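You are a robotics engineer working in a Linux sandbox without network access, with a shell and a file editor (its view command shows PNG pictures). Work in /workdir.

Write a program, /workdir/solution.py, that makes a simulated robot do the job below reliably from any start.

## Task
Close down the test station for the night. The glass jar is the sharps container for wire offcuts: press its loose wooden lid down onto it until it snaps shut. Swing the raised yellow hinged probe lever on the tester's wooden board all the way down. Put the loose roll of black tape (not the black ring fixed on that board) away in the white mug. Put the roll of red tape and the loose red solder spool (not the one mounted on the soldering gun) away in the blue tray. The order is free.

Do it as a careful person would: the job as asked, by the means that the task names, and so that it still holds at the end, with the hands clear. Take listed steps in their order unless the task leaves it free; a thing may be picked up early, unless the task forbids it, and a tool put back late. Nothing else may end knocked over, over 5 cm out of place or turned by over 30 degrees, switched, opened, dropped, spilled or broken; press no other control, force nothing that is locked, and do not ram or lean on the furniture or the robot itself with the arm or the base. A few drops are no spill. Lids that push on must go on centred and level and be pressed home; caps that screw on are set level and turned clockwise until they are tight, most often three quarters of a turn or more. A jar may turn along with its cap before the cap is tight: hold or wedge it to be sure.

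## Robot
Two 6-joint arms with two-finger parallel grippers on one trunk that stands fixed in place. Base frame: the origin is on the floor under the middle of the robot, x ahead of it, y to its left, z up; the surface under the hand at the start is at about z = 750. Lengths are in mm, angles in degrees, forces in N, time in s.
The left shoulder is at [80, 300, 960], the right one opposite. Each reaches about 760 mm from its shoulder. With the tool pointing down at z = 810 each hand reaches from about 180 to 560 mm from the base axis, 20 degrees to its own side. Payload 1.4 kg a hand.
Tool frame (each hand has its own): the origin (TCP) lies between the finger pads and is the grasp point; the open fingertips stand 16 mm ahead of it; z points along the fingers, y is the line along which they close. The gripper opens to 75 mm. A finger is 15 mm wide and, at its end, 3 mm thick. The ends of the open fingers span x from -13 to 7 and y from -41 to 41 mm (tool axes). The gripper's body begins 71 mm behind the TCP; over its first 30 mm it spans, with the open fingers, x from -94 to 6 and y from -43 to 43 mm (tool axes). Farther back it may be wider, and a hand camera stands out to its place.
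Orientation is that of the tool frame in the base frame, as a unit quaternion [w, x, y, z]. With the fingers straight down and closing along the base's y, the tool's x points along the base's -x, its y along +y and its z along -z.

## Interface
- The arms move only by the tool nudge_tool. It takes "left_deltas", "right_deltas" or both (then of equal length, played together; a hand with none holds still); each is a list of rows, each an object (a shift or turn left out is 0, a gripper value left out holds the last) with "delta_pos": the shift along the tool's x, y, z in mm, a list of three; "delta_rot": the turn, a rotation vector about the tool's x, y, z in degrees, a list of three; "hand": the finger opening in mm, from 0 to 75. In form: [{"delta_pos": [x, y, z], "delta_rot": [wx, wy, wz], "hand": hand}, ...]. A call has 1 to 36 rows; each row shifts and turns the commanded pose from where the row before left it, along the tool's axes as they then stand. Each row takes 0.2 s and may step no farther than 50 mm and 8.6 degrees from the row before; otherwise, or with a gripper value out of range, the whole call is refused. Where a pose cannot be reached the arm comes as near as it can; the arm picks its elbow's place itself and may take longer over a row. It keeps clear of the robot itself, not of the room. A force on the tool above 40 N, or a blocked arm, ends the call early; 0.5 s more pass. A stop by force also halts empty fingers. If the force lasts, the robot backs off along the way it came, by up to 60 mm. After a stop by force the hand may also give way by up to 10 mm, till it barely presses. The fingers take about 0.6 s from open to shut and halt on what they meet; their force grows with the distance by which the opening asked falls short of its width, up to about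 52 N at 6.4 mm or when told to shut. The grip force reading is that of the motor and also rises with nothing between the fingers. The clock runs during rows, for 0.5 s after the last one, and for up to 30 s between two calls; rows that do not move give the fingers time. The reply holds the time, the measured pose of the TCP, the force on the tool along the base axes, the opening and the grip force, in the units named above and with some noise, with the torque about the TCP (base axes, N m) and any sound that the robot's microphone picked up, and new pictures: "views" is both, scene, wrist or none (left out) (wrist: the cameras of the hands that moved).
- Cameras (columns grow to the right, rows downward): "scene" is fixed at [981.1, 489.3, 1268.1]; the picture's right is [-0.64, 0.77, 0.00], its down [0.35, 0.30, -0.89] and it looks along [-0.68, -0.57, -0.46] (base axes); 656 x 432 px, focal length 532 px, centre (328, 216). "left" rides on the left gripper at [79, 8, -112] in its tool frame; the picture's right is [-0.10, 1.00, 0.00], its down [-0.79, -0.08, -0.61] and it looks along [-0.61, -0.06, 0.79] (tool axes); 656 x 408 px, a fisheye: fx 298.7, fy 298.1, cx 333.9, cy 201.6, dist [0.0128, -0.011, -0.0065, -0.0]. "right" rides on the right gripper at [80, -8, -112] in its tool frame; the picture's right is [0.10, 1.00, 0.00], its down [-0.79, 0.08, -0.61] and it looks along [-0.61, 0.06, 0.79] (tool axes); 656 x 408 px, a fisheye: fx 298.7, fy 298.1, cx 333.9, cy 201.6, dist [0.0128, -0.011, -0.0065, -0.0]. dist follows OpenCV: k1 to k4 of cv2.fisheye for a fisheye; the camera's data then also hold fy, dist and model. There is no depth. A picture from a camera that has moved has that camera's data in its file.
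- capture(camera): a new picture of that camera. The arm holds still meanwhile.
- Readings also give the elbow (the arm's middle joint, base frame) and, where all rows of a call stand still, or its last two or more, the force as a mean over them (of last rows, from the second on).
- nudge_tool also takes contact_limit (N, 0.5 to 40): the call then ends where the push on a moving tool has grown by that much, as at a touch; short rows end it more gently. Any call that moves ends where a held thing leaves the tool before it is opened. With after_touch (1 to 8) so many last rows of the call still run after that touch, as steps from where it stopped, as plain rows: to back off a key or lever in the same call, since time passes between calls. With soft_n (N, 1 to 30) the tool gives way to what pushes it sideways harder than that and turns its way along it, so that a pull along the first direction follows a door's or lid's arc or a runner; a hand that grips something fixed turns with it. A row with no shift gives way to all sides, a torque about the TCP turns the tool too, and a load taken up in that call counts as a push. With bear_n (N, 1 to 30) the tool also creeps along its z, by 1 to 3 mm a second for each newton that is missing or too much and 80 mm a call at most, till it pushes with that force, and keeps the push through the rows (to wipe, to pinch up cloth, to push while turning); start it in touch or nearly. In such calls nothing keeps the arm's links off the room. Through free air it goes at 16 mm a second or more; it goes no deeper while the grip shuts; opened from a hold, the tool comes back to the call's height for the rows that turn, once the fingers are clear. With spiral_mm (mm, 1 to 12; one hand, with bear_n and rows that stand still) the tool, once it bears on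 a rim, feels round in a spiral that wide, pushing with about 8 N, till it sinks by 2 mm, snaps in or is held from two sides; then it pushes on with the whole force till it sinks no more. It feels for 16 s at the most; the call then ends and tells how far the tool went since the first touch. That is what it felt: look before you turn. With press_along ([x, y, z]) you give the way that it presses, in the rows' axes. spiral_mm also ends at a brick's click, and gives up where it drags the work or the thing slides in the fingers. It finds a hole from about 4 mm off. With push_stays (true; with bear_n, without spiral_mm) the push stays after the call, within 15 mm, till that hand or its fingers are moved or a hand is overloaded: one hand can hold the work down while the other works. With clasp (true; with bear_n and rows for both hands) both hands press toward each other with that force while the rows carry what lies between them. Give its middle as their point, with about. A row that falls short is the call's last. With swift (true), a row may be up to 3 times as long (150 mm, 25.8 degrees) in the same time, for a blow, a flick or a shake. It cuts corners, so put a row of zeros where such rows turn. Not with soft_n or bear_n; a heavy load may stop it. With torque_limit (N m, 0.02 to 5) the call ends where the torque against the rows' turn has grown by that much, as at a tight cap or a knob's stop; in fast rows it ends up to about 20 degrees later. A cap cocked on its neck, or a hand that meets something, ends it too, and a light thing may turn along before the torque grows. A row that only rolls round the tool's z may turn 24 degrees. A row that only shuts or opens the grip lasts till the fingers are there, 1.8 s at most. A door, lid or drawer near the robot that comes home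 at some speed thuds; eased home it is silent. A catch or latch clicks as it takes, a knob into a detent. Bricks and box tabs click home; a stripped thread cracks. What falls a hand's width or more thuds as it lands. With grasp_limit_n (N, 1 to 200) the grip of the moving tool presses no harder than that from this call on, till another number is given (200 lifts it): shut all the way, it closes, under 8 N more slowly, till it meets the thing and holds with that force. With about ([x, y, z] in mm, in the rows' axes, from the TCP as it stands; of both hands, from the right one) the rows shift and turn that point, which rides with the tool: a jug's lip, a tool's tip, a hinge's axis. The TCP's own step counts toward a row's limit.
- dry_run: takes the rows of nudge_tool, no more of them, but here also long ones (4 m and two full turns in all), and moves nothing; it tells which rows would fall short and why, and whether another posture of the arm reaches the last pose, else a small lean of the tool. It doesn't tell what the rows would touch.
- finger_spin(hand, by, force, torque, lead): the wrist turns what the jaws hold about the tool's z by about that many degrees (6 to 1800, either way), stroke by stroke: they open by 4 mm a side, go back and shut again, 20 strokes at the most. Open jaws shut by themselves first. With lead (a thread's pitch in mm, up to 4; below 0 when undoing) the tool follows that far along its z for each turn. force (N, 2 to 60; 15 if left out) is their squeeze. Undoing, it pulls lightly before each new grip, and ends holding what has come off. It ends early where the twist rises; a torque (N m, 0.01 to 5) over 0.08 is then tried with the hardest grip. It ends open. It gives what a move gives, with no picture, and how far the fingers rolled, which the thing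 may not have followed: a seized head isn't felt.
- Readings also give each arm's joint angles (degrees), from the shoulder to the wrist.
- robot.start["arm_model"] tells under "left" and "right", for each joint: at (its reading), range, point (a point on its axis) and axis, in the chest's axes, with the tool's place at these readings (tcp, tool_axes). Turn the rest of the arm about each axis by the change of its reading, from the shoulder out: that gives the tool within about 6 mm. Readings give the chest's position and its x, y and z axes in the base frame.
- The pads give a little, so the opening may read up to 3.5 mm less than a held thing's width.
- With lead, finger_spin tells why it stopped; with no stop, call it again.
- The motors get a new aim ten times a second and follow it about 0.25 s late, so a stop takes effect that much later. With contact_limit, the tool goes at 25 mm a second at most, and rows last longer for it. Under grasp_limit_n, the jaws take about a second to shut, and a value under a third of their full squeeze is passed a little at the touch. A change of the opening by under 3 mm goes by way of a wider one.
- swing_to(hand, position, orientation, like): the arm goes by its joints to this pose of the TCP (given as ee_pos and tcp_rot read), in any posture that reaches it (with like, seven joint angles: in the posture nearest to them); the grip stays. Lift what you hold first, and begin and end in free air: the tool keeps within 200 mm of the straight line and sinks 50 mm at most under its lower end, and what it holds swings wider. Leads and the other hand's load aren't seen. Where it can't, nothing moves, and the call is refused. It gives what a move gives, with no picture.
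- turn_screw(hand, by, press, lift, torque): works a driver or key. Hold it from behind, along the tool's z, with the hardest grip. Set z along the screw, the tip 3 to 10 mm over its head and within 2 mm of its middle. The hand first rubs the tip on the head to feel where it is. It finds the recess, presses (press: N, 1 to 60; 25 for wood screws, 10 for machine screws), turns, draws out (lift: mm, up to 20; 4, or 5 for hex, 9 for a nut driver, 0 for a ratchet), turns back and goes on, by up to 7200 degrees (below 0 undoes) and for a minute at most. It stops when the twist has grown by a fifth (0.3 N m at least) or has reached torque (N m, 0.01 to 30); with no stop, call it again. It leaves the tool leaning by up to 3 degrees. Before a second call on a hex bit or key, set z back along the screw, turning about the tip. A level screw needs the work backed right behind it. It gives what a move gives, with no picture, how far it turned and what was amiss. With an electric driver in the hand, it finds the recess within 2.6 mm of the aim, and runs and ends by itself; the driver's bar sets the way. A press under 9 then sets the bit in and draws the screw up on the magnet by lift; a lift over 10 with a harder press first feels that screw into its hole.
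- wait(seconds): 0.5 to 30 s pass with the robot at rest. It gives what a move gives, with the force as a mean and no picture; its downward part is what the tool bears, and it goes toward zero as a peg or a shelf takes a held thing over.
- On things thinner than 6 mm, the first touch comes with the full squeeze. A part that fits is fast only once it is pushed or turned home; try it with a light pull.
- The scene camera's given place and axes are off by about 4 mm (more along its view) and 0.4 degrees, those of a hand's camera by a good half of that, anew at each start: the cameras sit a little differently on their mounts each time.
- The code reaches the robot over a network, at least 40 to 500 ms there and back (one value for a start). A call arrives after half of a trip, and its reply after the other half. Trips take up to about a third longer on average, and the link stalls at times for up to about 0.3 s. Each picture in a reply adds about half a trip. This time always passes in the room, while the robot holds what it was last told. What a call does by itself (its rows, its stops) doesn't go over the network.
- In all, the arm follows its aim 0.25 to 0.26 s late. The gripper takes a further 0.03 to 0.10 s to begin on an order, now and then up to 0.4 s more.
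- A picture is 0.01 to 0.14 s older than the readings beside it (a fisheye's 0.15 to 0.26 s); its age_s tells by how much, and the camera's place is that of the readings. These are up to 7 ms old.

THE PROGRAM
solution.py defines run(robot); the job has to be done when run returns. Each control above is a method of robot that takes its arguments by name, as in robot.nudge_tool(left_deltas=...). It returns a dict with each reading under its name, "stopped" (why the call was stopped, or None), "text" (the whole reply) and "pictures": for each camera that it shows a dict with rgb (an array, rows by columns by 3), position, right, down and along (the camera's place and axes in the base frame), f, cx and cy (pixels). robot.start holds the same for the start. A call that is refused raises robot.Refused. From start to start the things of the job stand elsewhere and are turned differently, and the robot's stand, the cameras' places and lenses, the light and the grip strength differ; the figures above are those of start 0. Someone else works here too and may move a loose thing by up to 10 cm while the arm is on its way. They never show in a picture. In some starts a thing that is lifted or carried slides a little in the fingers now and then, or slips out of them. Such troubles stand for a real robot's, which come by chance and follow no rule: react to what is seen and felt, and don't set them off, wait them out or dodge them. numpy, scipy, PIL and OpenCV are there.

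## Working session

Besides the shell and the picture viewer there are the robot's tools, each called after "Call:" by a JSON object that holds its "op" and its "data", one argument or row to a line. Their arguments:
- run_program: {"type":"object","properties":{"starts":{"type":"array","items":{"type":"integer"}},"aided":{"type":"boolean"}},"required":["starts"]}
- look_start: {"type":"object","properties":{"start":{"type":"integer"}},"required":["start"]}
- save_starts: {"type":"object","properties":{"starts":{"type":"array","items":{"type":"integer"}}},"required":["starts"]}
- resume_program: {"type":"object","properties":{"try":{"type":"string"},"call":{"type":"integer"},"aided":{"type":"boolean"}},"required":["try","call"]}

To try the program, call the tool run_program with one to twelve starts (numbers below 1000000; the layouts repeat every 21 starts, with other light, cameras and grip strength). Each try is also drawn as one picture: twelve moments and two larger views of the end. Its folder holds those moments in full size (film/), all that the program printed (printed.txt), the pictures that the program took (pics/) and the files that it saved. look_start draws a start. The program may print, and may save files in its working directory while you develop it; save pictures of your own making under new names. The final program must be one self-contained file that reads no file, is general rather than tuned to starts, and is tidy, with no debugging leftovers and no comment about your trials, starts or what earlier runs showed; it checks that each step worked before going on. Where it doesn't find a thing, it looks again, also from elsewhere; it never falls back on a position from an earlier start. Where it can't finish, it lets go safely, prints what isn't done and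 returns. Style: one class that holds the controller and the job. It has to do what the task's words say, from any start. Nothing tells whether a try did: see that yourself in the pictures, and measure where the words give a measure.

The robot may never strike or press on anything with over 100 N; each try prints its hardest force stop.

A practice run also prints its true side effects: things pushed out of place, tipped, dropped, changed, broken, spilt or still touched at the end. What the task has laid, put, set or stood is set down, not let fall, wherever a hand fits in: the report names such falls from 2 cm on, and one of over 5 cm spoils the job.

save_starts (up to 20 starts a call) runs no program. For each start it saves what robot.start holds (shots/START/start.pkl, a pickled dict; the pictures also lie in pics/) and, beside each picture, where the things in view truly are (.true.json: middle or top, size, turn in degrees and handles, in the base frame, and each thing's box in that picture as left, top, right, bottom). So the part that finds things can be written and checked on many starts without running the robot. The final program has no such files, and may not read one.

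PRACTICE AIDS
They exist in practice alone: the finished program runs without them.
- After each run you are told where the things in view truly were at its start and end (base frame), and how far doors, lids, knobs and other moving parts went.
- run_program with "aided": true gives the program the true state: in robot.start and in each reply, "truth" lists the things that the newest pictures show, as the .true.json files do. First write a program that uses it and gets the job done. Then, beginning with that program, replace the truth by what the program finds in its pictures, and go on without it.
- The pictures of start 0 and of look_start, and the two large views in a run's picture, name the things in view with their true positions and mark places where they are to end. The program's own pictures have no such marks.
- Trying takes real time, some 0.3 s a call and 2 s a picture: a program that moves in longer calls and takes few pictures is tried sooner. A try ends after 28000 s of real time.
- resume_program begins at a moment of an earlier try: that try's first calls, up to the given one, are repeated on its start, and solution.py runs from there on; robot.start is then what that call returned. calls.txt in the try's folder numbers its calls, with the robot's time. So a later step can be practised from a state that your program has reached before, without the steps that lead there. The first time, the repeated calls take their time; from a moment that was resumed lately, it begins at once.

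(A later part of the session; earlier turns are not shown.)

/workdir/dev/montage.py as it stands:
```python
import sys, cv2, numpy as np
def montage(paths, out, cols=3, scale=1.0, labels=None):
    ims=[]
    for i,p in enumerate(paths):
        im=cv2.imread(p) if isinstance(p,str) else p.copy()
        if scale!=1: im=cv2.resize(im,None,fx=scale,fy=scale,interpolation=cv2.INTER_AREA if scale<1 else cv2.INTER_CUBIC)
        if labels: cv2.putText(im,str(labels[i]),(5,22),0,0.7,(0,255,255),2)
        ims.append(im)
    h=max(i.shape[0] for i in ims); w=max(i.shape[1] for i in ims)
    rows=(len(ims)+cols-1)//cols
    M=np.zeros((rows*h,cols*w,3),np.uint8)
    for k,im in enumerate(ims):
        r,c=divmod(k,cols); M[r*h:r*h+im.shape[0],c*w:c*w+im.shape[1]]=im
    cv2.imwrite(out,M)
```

View /workdir/dev/z.png

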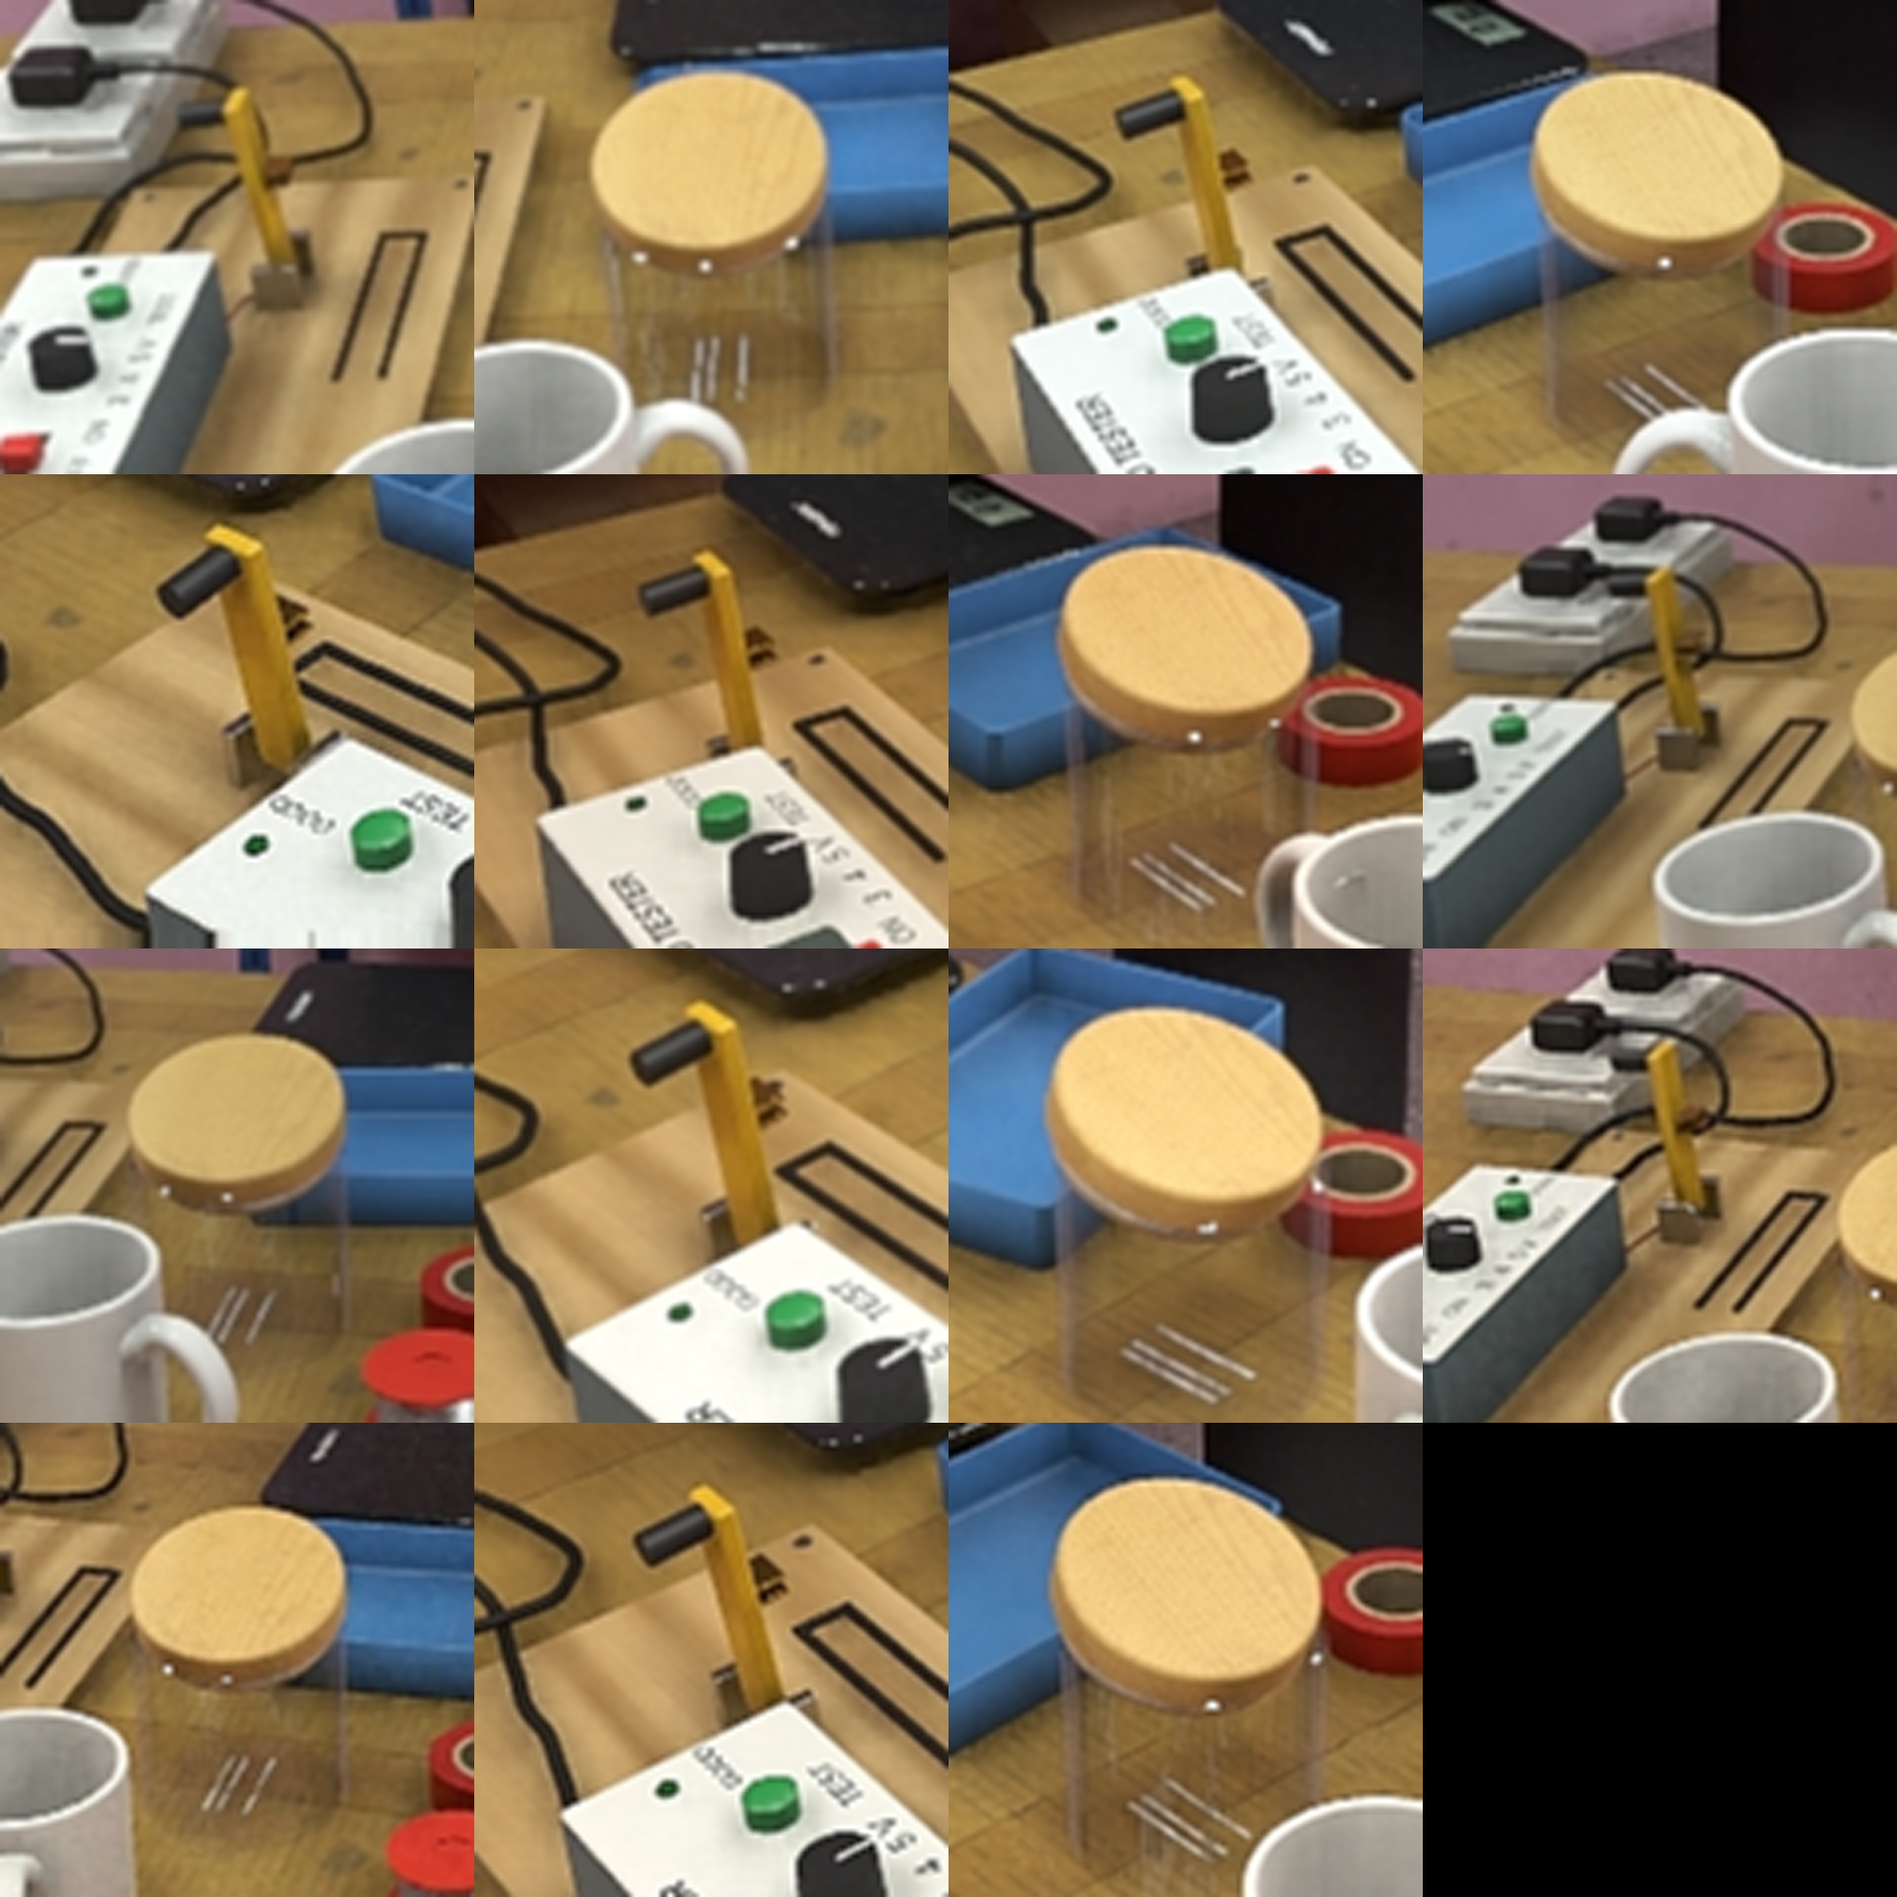

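```bash
cd /workdir && python3 - <<'E'
import json,cv2,sys
sys.path.insert(0,'dev')
from montage import *
a=cv2.imread('shots/3/pics/000_scene.png')[30:250,40:260]
b=cv2.imread('shots/3/pics/000_scene.png')[160:380,436:656]
c=cv2.imread('shots/0/pics/000_scene.png')[0:220,436:656]
d=cv2.imread('shots/8/pics/000_scene.png')[0:220,400:620]
g=lambda im:(255*(im/255.)**0.6).astype('uint8')
montage([g(x) for x in (a,b,c,d)],'dev/z.png',2,4)
montage([f'shots/{s}/pics/000_{c}.png' for s in (1,3,22) for c in ('left','right')],'dev/z2.png',2,1.4)
E
```

```text
(no output)
```

View /workdir/dev/z.png

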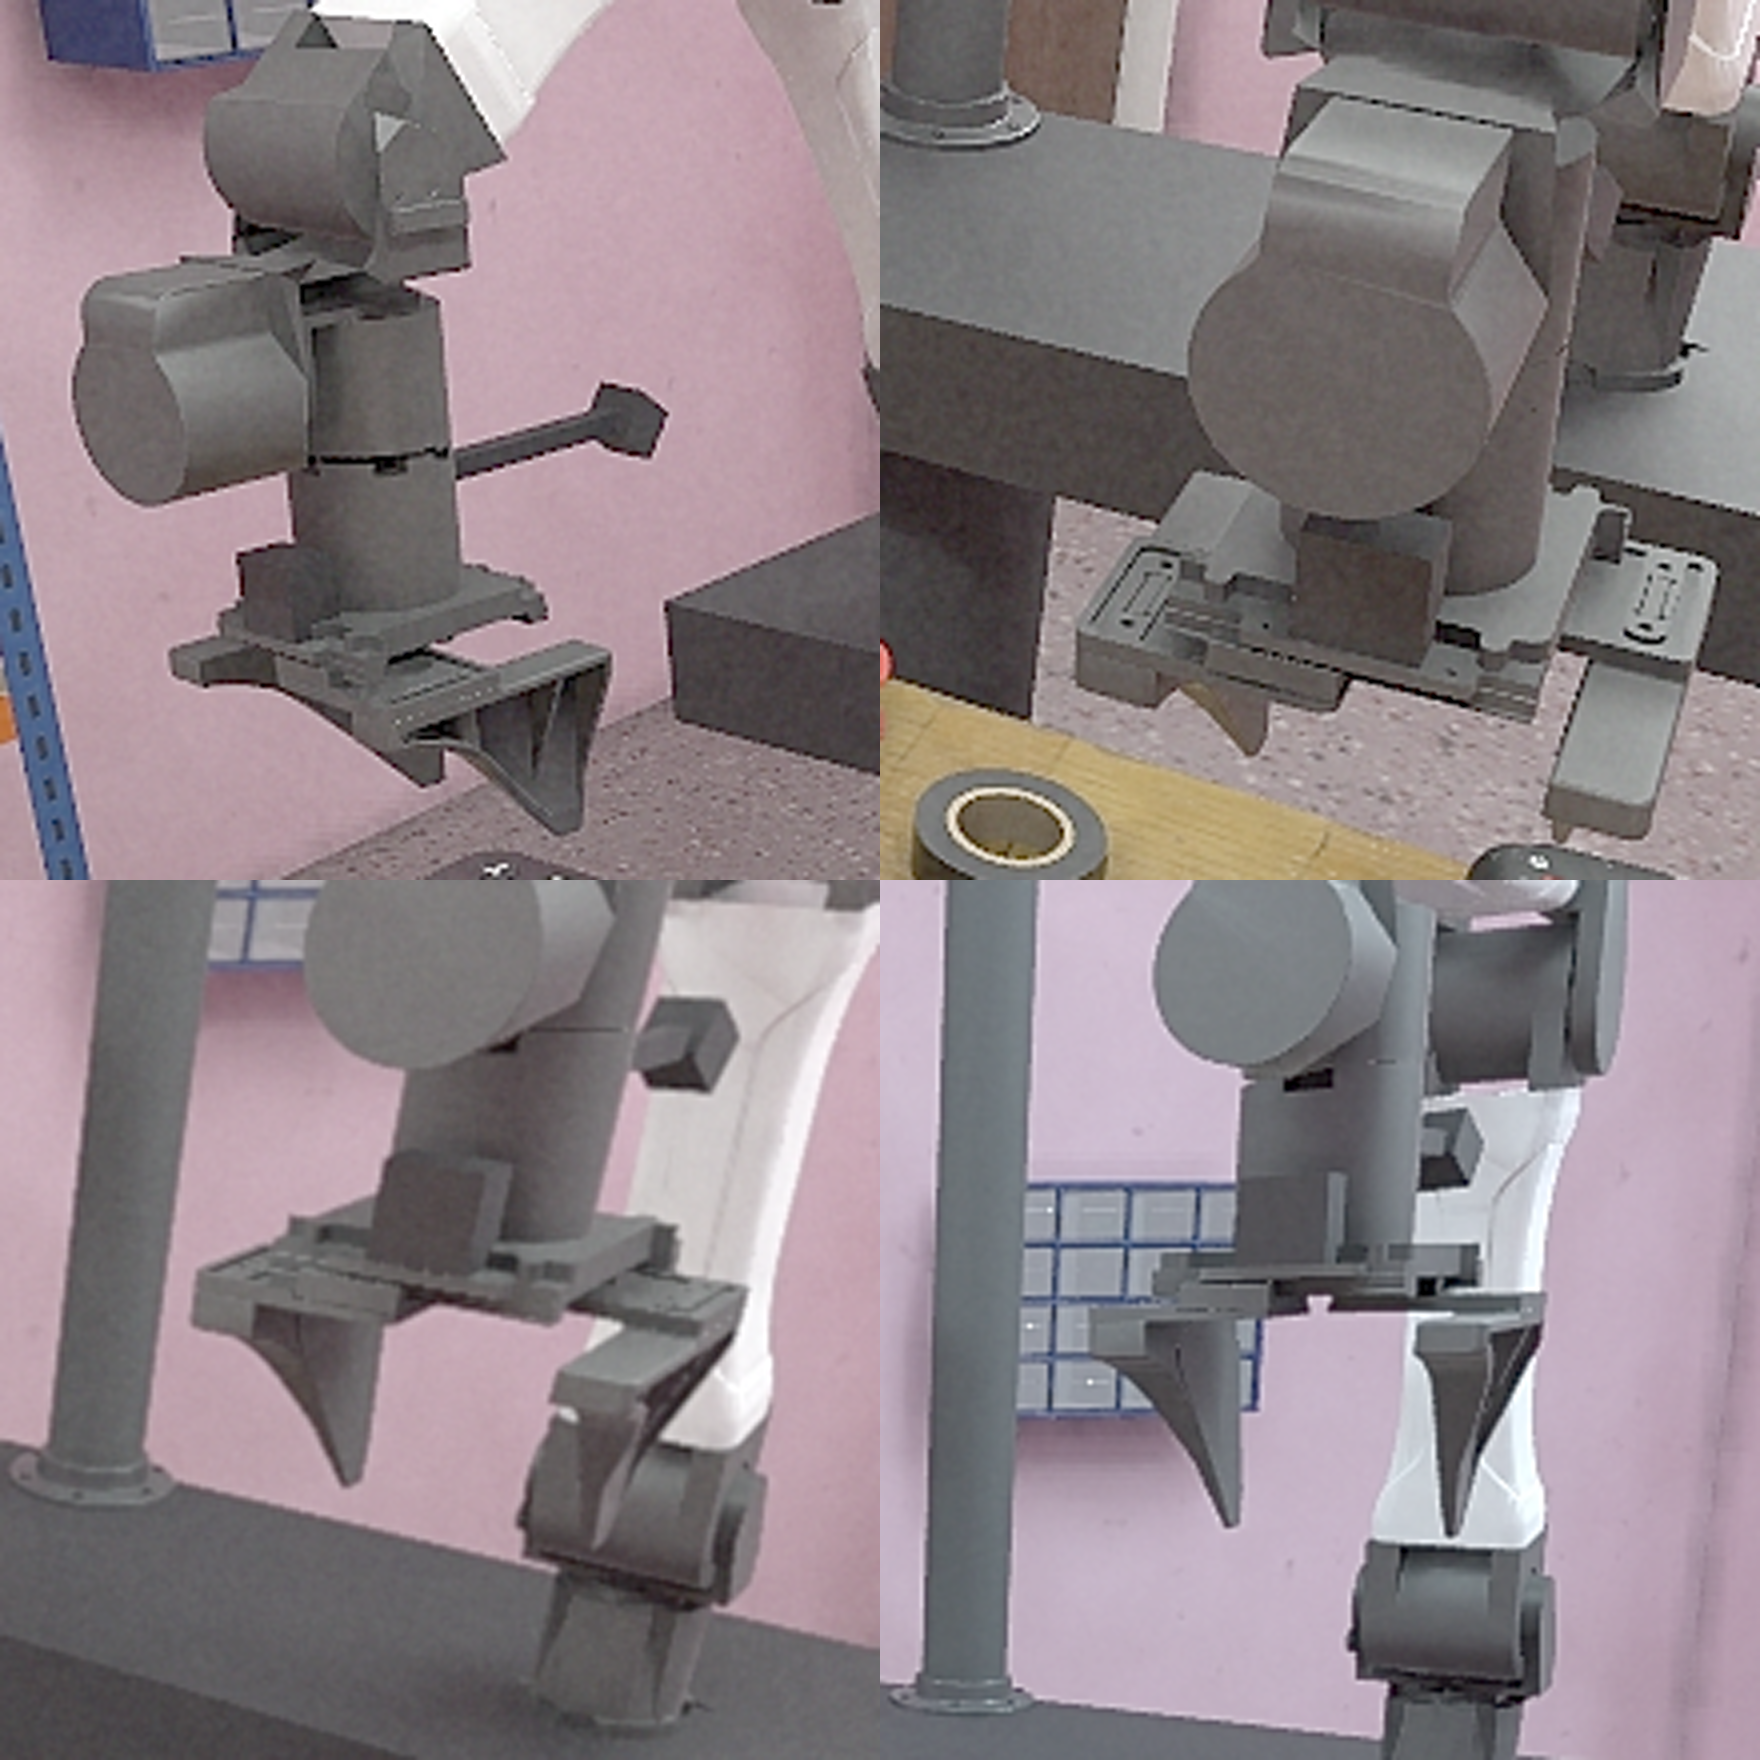

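View /workdir/dev/z2.png

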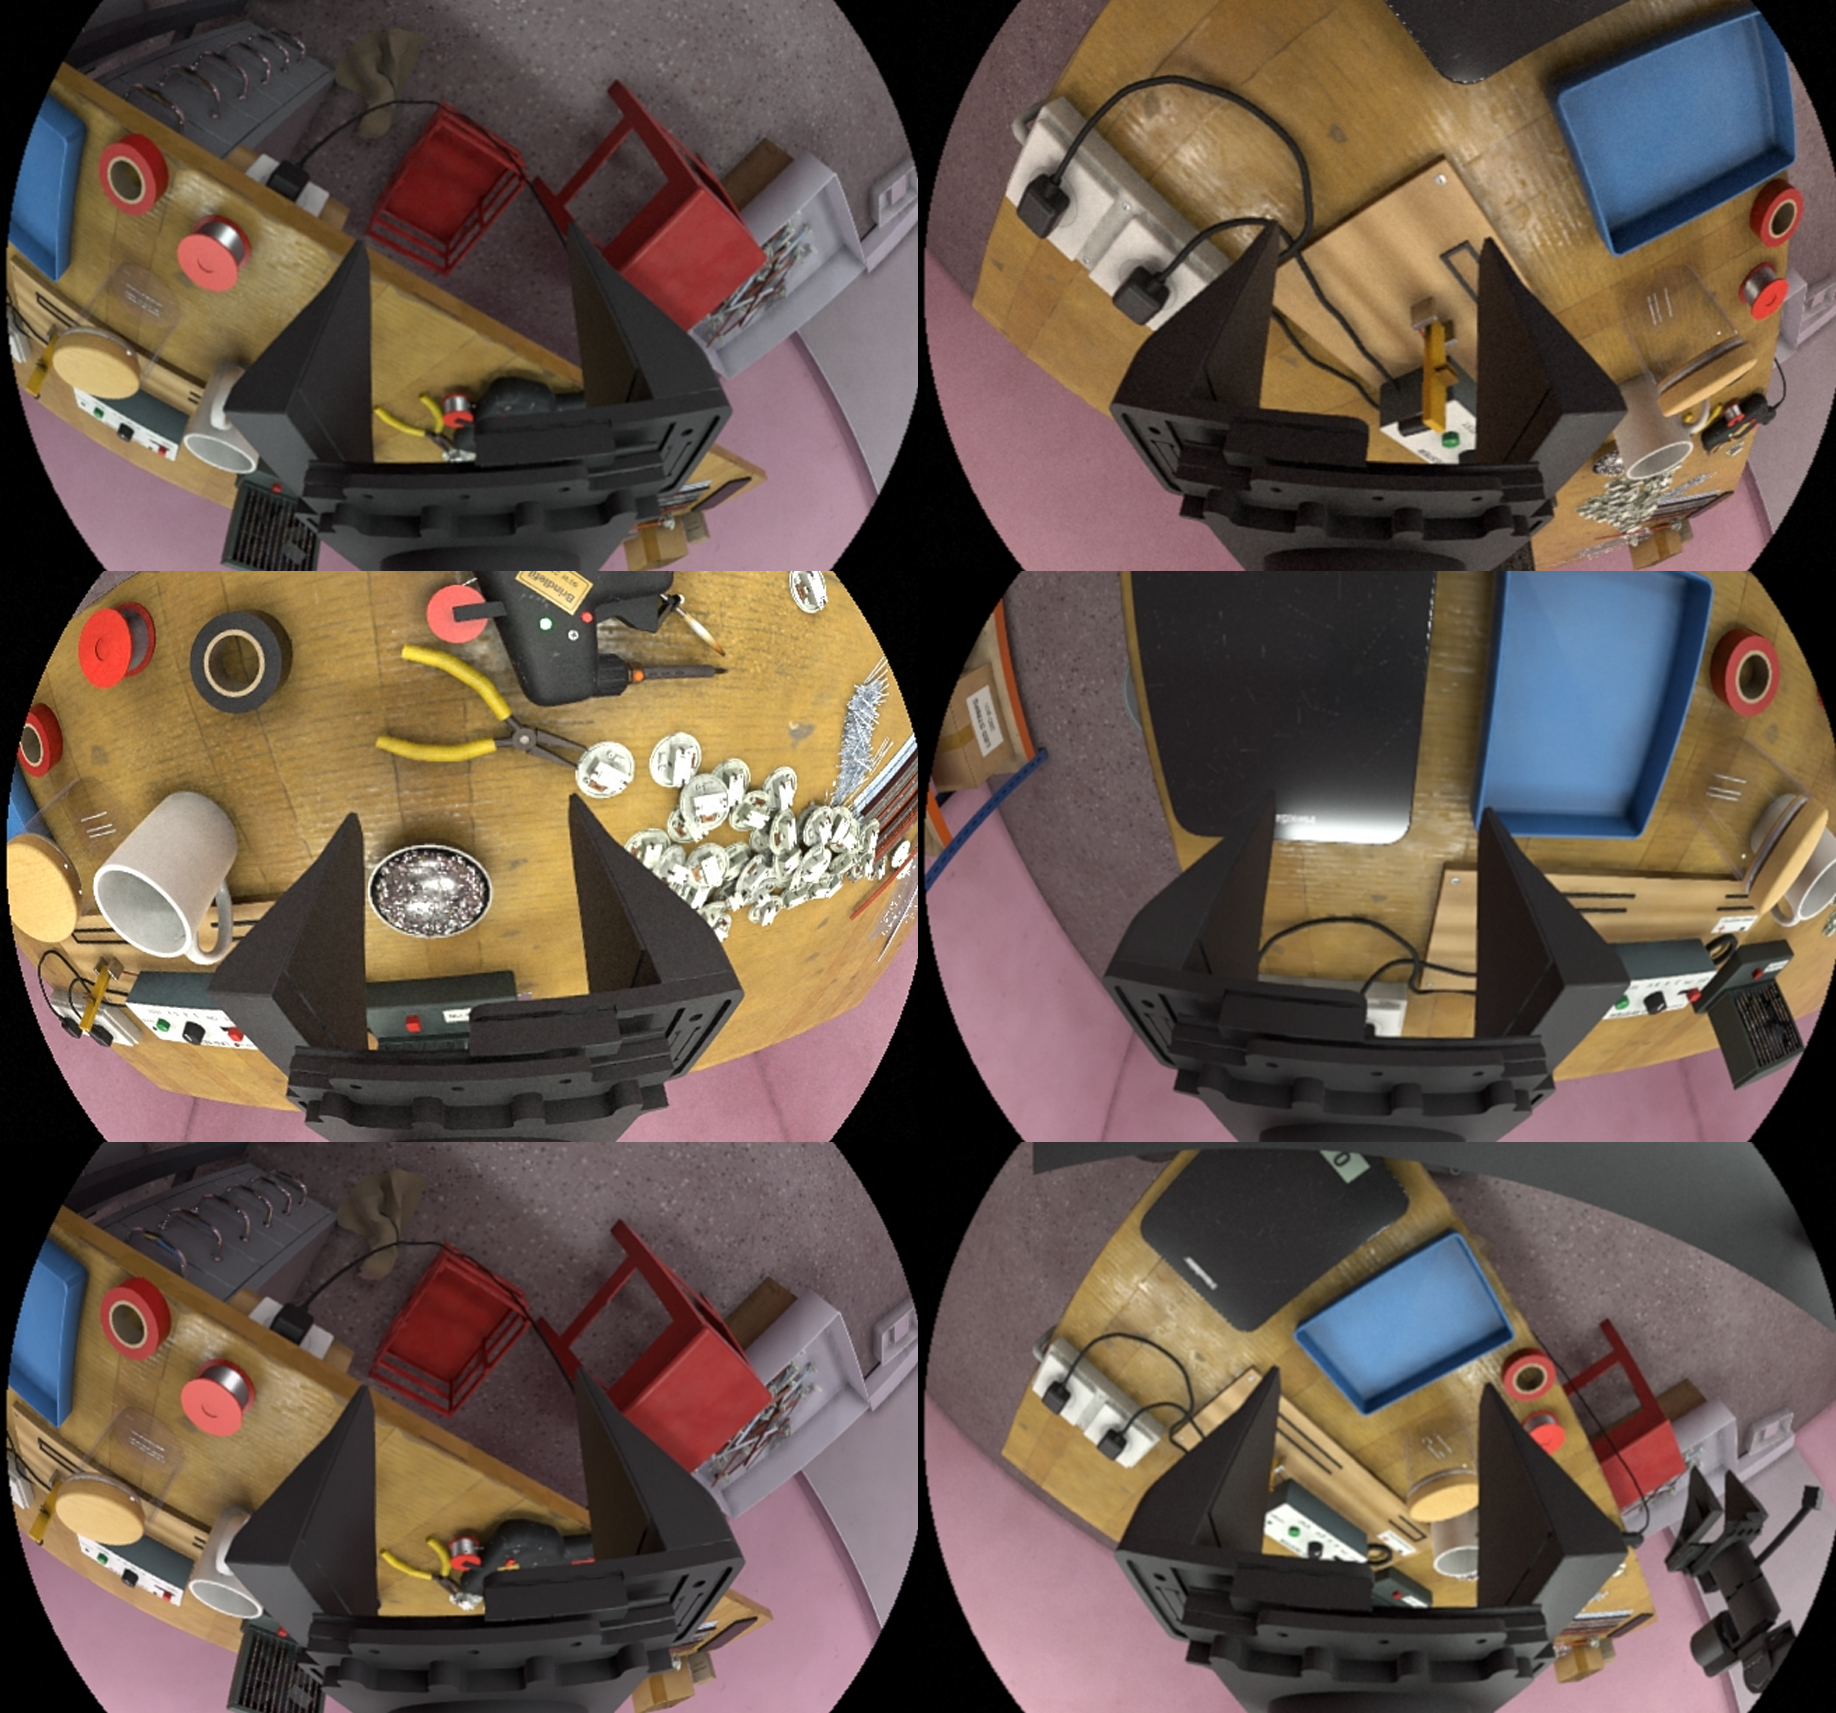

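```bash
cd /workdir && cat > dev/lib.py <<'E'
import numpy as np, cv2, pickle, os, time
from scipy.spatial.transform import Rotation as Rot
np.set_printoptions(precision=1, suppress=True, linewidth=170)
def unit(v):
    v=np.asarray(v,float); return v/np.linalg.norm(v)
def rv(v): return Rot.from_rotvec(np.radians(v)).as_matrix()
def tov(R): return np.degrees(Rot.from_matrix(R).as_rotvec())
def q2R(q): return Rot.from_quat([q[1],q[2],q[3],q[0]]).as_matrix()
DOWN=np.diag([-1.,1,-1])
def tool(yaw,tilt=0,side=0):
    """yaw: heading of tool -x; tilt: fingers swing toward that heading"""
    return rv([0,0,yaw])@rv([0,-tilt,0])@rv([side,0,0])@DOWN
def ik(hand,p,R):
    s=1 if hand=='left' else -1
    w=np.asarray(p)-R@np.array([44.,0,166.4])-np.array([60,300*s,960.])
    a=np.arctan2(w[1],w[0]); r=np.array([np.cos(a),np.sin(a),0]); n=np.array([-np.sin(a),np.cos(a),0])
    z=R[:,2]
    side=np.degrees(np.arcsin(np.clip(z@n,-1,1)))
    pit=np.arctan2(z@r,z[2])%(2*np.pi)
    u=w@r-20-73.9*np.sin(pit); v=w[2]-73.9*np.cos(pit)
    d=np.hypot(u,v); L1,L2=264.,252.2
    c=(d*d-L1*L1-L2*L2)/(2*L1*L2)
    e=np.arccos(np.clip(c,-1,1))
    q2=np.degrees(np.arctan2(u,v)-np.arctan2(L2*np.sin(e),L1+L2*np.cos(e)))
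    q4=np.degrees(e)+13.75
    q5=np.degrees(pit)-q2-q4
    x0=np.array(np.cos(pit)*r-np.sin(pit)*np.array([0,0,1.])); y0=np.cross(z,x0)
    roll=np.degrees(np.arctan2(R[:,0]@y0,R[:,0]@x0))
    return np.array([np.degrees(a),q2,q4,q5,side,roll]), L1+L2-d
def reach(hand,p,R):
    q,slack=ik(hand,p,R)
    return min(slack/2,88-abs(q[3]),118-abs(q[5]),88-abs(q[4]),175-q[2])
class Bot:
    def __init__(s,robot):
        s.r=robot; s.last=robot.start; s.n=0; s.log=[]
        s.cmd={h:s.pose(h) for h in('left','right')}
    def pose(s,h): return np.array(s.last[h+'_ee_pos'],float),q2R(s.last[h+'_tcp_rot'])
    def rows(s,h,p,R,step=40,turn=7,grip=None,frm=None):
        p0,R0=frm or s.cmd[h]; p=np.asarray(p,float)
        w=tov(R0.T@R); n=max(1,int(np.ceil(max(np.linalg.norm(p-p0)/step,np.linalg.norm(w)/turn))))
        out=[]
        for i in range(n):
            Ri=R0@rv(w*i/n)
            row={'delta_pos':(Ri.T@(p-p0)/n).tolist(),'delta_rot':(w/n).tolist()}
            if grip is not None: row['hand']=float(grip)
            out.append(row)
        return out
    def move(s,h,p,R=None,step=40,turn=7,grip=None,hold=0,tag='',**kw):
        if R is None: R=s.cmd[h][1]
        rows=s.rows(h,p,R,step,turn,grip)+[{'delta_pos':[0,0,0]}]*hold
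        for i in range(0,len(rows),36):
            s.last=s.r.nudge_tool(**{h+'_deltas':rows[i:i+36]},**kw)
            if s.last['stopped']: break
        s.cmd[h]=(np.asarray(p,float),R)
        s.show(h,tag)
        return s.last
    def show(s,h,tag=''):
        p,R=s.pose(h); pc,Rc=s.cmd[h]; L=s.last
        print(f"[{L['clock']:.1f}] {tag} {h} cmd{pc} err{p-pc} rot{tov(R@Rc.T)} F{np.array(L[h+'_contact_force'])} w{L[h+'_grip_width']} g{L[h+'_grasp_force']} stop={L['stopped']}")
    def grip(s,h,w,**kw):
        s.last=s.r.nudge_tool(**{h+'_deltas':[{'hand':w}]},**kw); s.show(h,'grip'); return s.last
    def snap(s,cam,tag=''):
        r=s.r.capture(camera=cam)
        d={'pic':r['pictures'][cam],'cam':cam,'tag':tag,'reply':{k:v for k,v in r.items() if k!='pictures'},'last':{k:v for k,v in s.last.items() if k!='pictures'}}
        pickle.dump(d,open(f'snap_{s.n:03d}_{cam}_{tag}.pkl','wb')); s.n+=1
        return r
E
cat > dev/mk.sh <<'E'
#!/bin/bash
cat /workdir/dev/lib.py "$1" > /workdir/solution.py
E
chmod +x dev/mk.sh
python3 - <<'E'
import sys; sys.path.insert(0,'/workdir/dev')
from lib import *
for s in (0,1):
    d=pickle.load(open(f'/workdir/shots/{s}/start.pkl','rb'))
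    for h in('left','right'):
        print(ik(h,d[h+'_ee_pos'],q2R(d[h+'_tcp_rot'])),d[h+'_joint angles'])
E
cat > dev/e1.py <<'E'
def run(robot):
    b=Bot(robot)
    print(os.getcwd())
    h='left'
    for i in range(2):
        r=b.move(h,b.cmd[h][0],hold=2)
    print(r['text']); print(r.keys())
    b.move(h,[450,300,1000],tool(0,20))
    b.move(h,b.cmd[h][0],hold=2)
    b.move(h,b.cmd[h][0],hold=2)
    S=robot.start['pictures']['scene']
    c=S['position']+S['along']*330+S['down']*30
    print(c)
    view=np.degrees(np.arctan2(S['along'][1],S['along'][0]))
    # side view: tool y along the camera's view
    y=-S['along']; z=unit(np.cross([0,0,1.],y)); z=z if z[0]>0 else -z
    z=unit(z*np.cos(0.6)+S['down']*np.sin(0.6)); R=np.c_[np.cross(y,z),y,z]
    print(ik(h,c,R),reach(h,c,R))
    b.move(h,c,R); r=b.snap('scene','side_open'); print(r['text'],r.keys()); b.snap('left','open')
    b.grip(h,0); b.snap('scene','side_shut'); b.snap('left','shut')
    R2=R@rv([0,0,90])
    if reach(h,c,R2)<0: R2=R@rv([0,0,-90])
    print(ik(h,c,R2),reach(h,c,R2))
    b.move(h,c,R2); b.snap('scene','front_shut')
    b.grip(h,75); b.snap('scene','front_open')
    print(robot.dry_run(left_deltas=b.rows(h,[900,300,900],DOWN,step=1000,turn=100))['text'])
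E
dev/mk.sh dev/e1.py
```

```text
(array([-0.3,  4.8, 87.6, 87.5, -0.2,  0.1]), np.float64(103.36361651017734)) [0.3, 4.9, 0.0, 87.6, 87.5, 89.8, -0.2]
(array([35.9, -0.4, 92.5, 87.6,  0.5, 35.8]), np.float64(117.00099926676074)) [35.8, -0.4, 0.0, 92.5, 87.5, 89.5, 35.7]
(array([ 0. , 26.6, 92.9, 60.8,  0.3,  0.4]), np.float64(118.23153627650572)) [0.0, 26.5, 0.0, 93.0, 60.8, 90.3, -0.3]
(array([ 0.2, 26.7, 93.4, 59.8, -0.3, -0.2]), np.float64(119.58460574988266)) [0.2, 26.8, 0.0, 93.3, 59.9, 90.3, -0.3]
```

Call:
{"op": "run_program", "data": {
  "starts": [10],
  "aided": true
}}

```text
start 10: the program ran to its end; ended at 18 s after 16 calls; force stops 0; side effects: none; picture: runs/003_start10/film.png
truly, at the start (base frame, mm): glass storage jar middle [495.0, -28.0, 792.0], turned -135.0 degrees; probe lever middle [534.0, -246.0, 823.0], turned to 95.0 degrees (shut 0.0, open 95.0); insulating tape middle [545.0, 165.0, 759.0], turned 35.0 degrees; mug middle [602.0, 51.0, 797.0], turned 116.0 degrees; solder spool middle [477.0, 83.0, 764.0], turned -38.0 degrees; blue tray middle [334.0, -99.0, 765.0], turned 51.0 degrees; insulating tape middle [407.0, 30.0, 759.0], turned 75.0 degrees; kitchen scale middle [226.0, -247.0, 759.0], turned -135.0 degrees; lid middle [492.0, -32.0, 844.0], turned -135.0 degrees; soldering gun plug middle [455.0, 125.0, 665.0], turned -135.0 degrees; led tester cord middle [514.0, -343.0, 776.0]
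truly, at the end (base frame, mm): glass storage jar middle [495.0, -28.0, 792.0], turned -135.0 degrees; probe lever middle [534.0, -246.0, 823.0], turned to 95.0 degrees (shut 0.0, open 95.0); insulating tape middle [545.0, 165.0, 759.0], turned 35.0 degrees; mug middle [602.0, 51.0, 797.0], turned 116.0 degrees; solder spool middle [477.0, 83.0, 764.0], turned -38.0 degrees; blue tray middle [334.0, -99.0, 765.0], turned 51.0 degrees; insulating tape middle [407.0, 30.0, 759.0], turned 75.0 degrees; gun power switch middle [664.0, 307.0, 786.0], slid to 8.0 (shut 0.0, open 8.0); soldering gun middle [700.0, 338.0, 766.0], turned -133.0 degrees; solder feed trigger middle [718.0, 385.0, 763.0], slid to -0.0 (shut 0.0, open 9.0); kitchen scale middle [226.0, -247.0, 759.0], turned -135.0 degrees; plastic chip middle [760.0, 364.0, 751.0], turned -135.0 degrees; long-nose pliers middle [722.0, 234.0, 755.0], turned -162.0 degrees; pliers handle middle [719.0, 199.0, 755.0], turned to 17.0 degrees (shut 0.0, open 32.0); lamp cap middle [822.0, 465.0, 756.0], turned -102.0 degrees; lamp cap middle [808.0, 247.0, 756.0], turned -76.0 degrees
truly, parts that move: probe lever turns from 0 (shut) to 95 (open) degrees: 95 at the start, 95 to 95 on the way, 95 at the end; solder feed trigger slides from 0 (shut) to 9 (open) mm: -0 at the start, -0 to -0 on the way, -0 at the end; pliers handle turns from 0 (shut) to 32 (open) degrees: 17 at the start, 17 to 17 on the way, 17 at the end; gun power switch slides from 0 (shut) to 8 (open) mm: 8 at the start, 8 to 8 on the way, 8 at the end
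, 1.0, 0.003]
left_contact_force: [-0.2, -0.1, -1.3]
left_mean force: [0.02, -0.13, -0.16]
left_ft_torque: [0.01, 0.04, -0.01]
left_grip_width: 74.9
left_grasp_force: 0.1
left_joint angles: [0.5, 4.8, 0.0, 87.4, 87.6, 90.4, -0.2]
left_elbow: [101.9, 300.0, 1223.0]
right_ee_pos: [226.2, -149.8, 1034.1]
right_tcp_rot: [-0.006, -0.003, 1.0, 0.0]
right_contact_force: [-0.2, 0.8, -0.1]
right_mean force: [0.06, -0.08, 0.04]
right_ft_torque: [-0.02, 0.0, 0.03]
right_grip_width: 74.9
right_grasp_force: 0.0
right_joint angles: [35.3, -1.4, 0.0, 93.7, 88.3, 89.5, 35.0]
right_elbow: [71.0, -292.0, 1223.9]
left joints allow a turn about the tool's z of: [120.0, -120.0]
chest position: [-0.1, -0.0, 960.0]
chest axes: [[1.0, 0.0, 0.0], [0.0, 1.0, 0.0], [0.0, 0.0, 1.0]]
dict_keys(['stopped', 'text', 'clock', 'left_ee_pos', 'left_tcp_rot', 'left_contact_force', 'left_mean force', 'left_ft_torque', 'left_grip_width', 'left_grasp_force', 'left_joint angles', 'left_elbow', 'right_ee_pos', 'right_tcp_rot', 'right_contact_force', 'right_mean force', 'right_ft_torque', 'right_grip_width', 'right_grasp_force', 'right_joint angles', 'right_elbow', "left joints allow a turn about the tool's z of", 'chest position', 'chest axes', 'truth', 'pictures'])
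[4.1]  left cmd[ 450.  300. 1000.] err[-2.1 -2.9 -0.3] rot[ 0.1  0.5 -0.3] F[-8.2 -0.5 -3.7] w74.9 g0.0 stop=None
[5.4]  left cmd[ 450.  300. 1000.] err[-1.2 -2.7  0.1] rot[ 0.2  0.4 -0.3] F[-3.7 -1.1 -3.1] w74.9 g0.1 stop=None
[6.8]  left cmd[ 450.  300. 1000.] err[-1.1 -2.6  0.2] rot[ 0.2  0.4 -0.2] F[-4.1  0.  -1.4] w74.9 g0.0 stop=None
[ 653.3  372.4 1028.3]
(array([ 13.1,  38.9,  57.3,  33.4, -32.9,  46.4]), np.float64(36.748926095759316)) 18.374463047879658
[9.4]  left cmd[ 653.3  372.4 1028.3] err[-2.7 -0.4  4.5] rot[0.1 0.  0.2] F[ 3.5 -0.3  2.8] w74.9 g0.0 stop=None
taken dict_keys(['stopped', 'text', 'taken', 'truth', 'pictures'])
[11.4] grip left cmd[ 653.3  372.4 1028.3] err[-2.6 -0.4  4.3] rot[0.1 0.1 0.3] F[-1.4 -1.2  0.3] w0.0 g36.2 stop=None
(array([ 18.8,  49.3,  43.3,  39.7, -37.2, -39. ]), np.float64(17.011972066224132)) 8.505986033112066
[15.4]  left cmd[ 653.3  372.4 1028.3] err[ 1.  -1.4  1.7] rot[ 0.7 -0.3 -0.1] F[7.5 2.1 3. ] w0.0 g36.3 stop=None
[17.1] grip left cmd[ 653.3  372.4 1028.3] err[ 1.2 -1.4  2.1] rot[ 0.4 -0.5 -0.3] F[2.  1.  1.6] w74.9 g0.1 stop=None
left hand would fall short: row 1 (row 1: the arm is stretched; short by 274.0 mm and 67.0 degrees; no clear posture reaches the last pose from here)
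```

```bash
cd /workdir && ls runs/003_start10 runs/003_start10/*/ ; head -5 runs/003_start10/printed.txt; cat runs/003_start10/calls.txt; cat > dev/cam.py <<'E'
import numpy as np, cv2
def project(c,P):
    d=np.asarray(P,float)-c['position']
    x,y,z=d@c['right'],d@c['down'],d@c['along']
    if 'dist' not in c: return np.stack([c['cx']+c['f']*x/z,c['cy']+c['f']*y/z],-1)
    r=np.hypot(x,y)+1e-12; t=np.arctan2(r,z); k=c['dist']
    s=t*(1+k[0]*t**2+k[1]*t**4+k[2]*t**6+k[3]*t**8)/r
    return np.stack([c['cx']+c['f']*x*s,c['cy']+c['fy']*y*s],-1)
def rays(c,uv):
    uv=np.asarray(uv,float)
    x=(uv[...,0]-c['cx'])/c['f']; y=(uv[...,1]-c['cy'])/c.get('fy',c['f'])
    if 'dist' not in c: z=np.ones_like(x)
    else:
        r=np.hypot(x,y)+1e-12; t=r.copy(); k=c['dist']
        for _ in range(8): t=r/(1+k[0]*t**2+k[1]*t**4+k[2]*t**6+k[3]*t**8)
        x,y,z=x/r*np.sin(t),y/r*np.sin(t),np.cos(t)
    d=x[...,None]*c['right']+y[...,None]*c['down']+z[...,None]*c['along']
    return d/np.linalg.norm(d,axis=-1,keepdims=True)
E
python3 - <<'E'
import sys,glob; sys.path.insert(0,'/workdir/dev')
from lib import *; from cam import *; from montage import *
ims=[]
for f in sorted(glob.glob('/workdir/runs/003_start10/**/snap*scene*.pkl',recursive=True)):
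    d=pickle.load(open(f,'rb')); c=d['pic']; p=np.array(d['last']['left_ee_pos']); R=q2R(d['last']['left_tcp_rot'])
    ax=0 if 'side' in f else 1
    a,z=np.meshgrid(np.arange(-120,120,.3),np.arange(-190,50,.3))
    L=np.zeros(a.shape+(3,)); L[...,ax]=a; L[...,2]=z
    if 'side_open' in f: L[...,1]=38
    uv=project(c,p+L@R.T).astype(np.float32)
    im=cv2.remap(c['rgb'][...,::-1].copy(),uv[...,0],uv[...,1],cv2.INTER_CUBIC); im=(255*(im/255.)**.6).astype('uint8')
    for v in range(-120,120,20): cv2.line(im,(int((v+120)/.3),0),(int((v+120)/.3),800),(0,255,0) if v else (0,0,255),1); cv2.putText(im,str(v),(int((v+120)/.3),12),0,.4,(0,0,255))
    for v in range(-180,50,20): cv2.line(im,(0,int((v+190)/.3)),(800,int((v+190)/.3)),(0,255,0) if v else (0,0,255),1); cv2.putText(im,str(v),(0,int((v+190)/.3)),0,.4,(0,0,255))
    ims.append(im)
montage(ims,'/workdir/dev/z.png',2)
E
```

```text
runs/003_start10:
calls.txt
film
film.png
pics
printed.txt
snap_000_scene_side_open.pkl
snap_001_left_open.pkl
snap_002_scene_side_shut.pkl
snap_003_left_shut.pkl
snap_004_scene_front_shut.pkl
snap_005_scene_front_open.pkl
solution.py

runs/003_start10/film/:
00_0s.png
01_5s.png
02_5s.png
03_10s.png
04_10s.png
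05_12s.png
06_12s.png
07_16s.png
08_16s.png
09_17s.png
10_17s.png
11_18s.png

runs/003_start10/pics/:
000_left.json
000_left.png
000_right.json
000_right.png
000_scene.json
000_scene.png
008_scene.json
008_scene.png
009_left.json
009_left.png
011_scene.json
011_scene.png
012_left.json
012_left.png
014_scene.json
014_scene.png
016_scene.json
016_scene.png
/workdir/runs/003_start10
[1.2]  left cmd[ 305.6  299.4 1033.1] err[ 0.  -0.1  0. ] rot[0. 0. 0.] F[ 0.2 -0.9 -0.2] w74.9 g0.2 stop=None
[2.6]  left cmd[ 305.6  299.4 1033.1] err[ 0.  -0.1  0. ] rot[0. 0. 0.] F[-0.2 -0.1 -1.3] w74.9 g0.1 stop=None
clock: 2.6
left_ee_pos: [305.6, 299.3, 1033.1]
1 1.2 s nudge_tool
2 2.6 s nudge_tool
3 4.1 s nudge_tool
4 5.4 s nudge_tool
5 6.8 s nudge_tool
6 9.4 s nudge_tool
7 9.6 s capture
8 9.9 s capture
9 11.4 s nudge_tool
10 11.7 s capture
11 12.0 s capture
12 15.4 s nudge_tool
13 15.7 s capture
14 17.1 s nudge_tool
15 17.3 s capture
16 17.6 s dry_run
```

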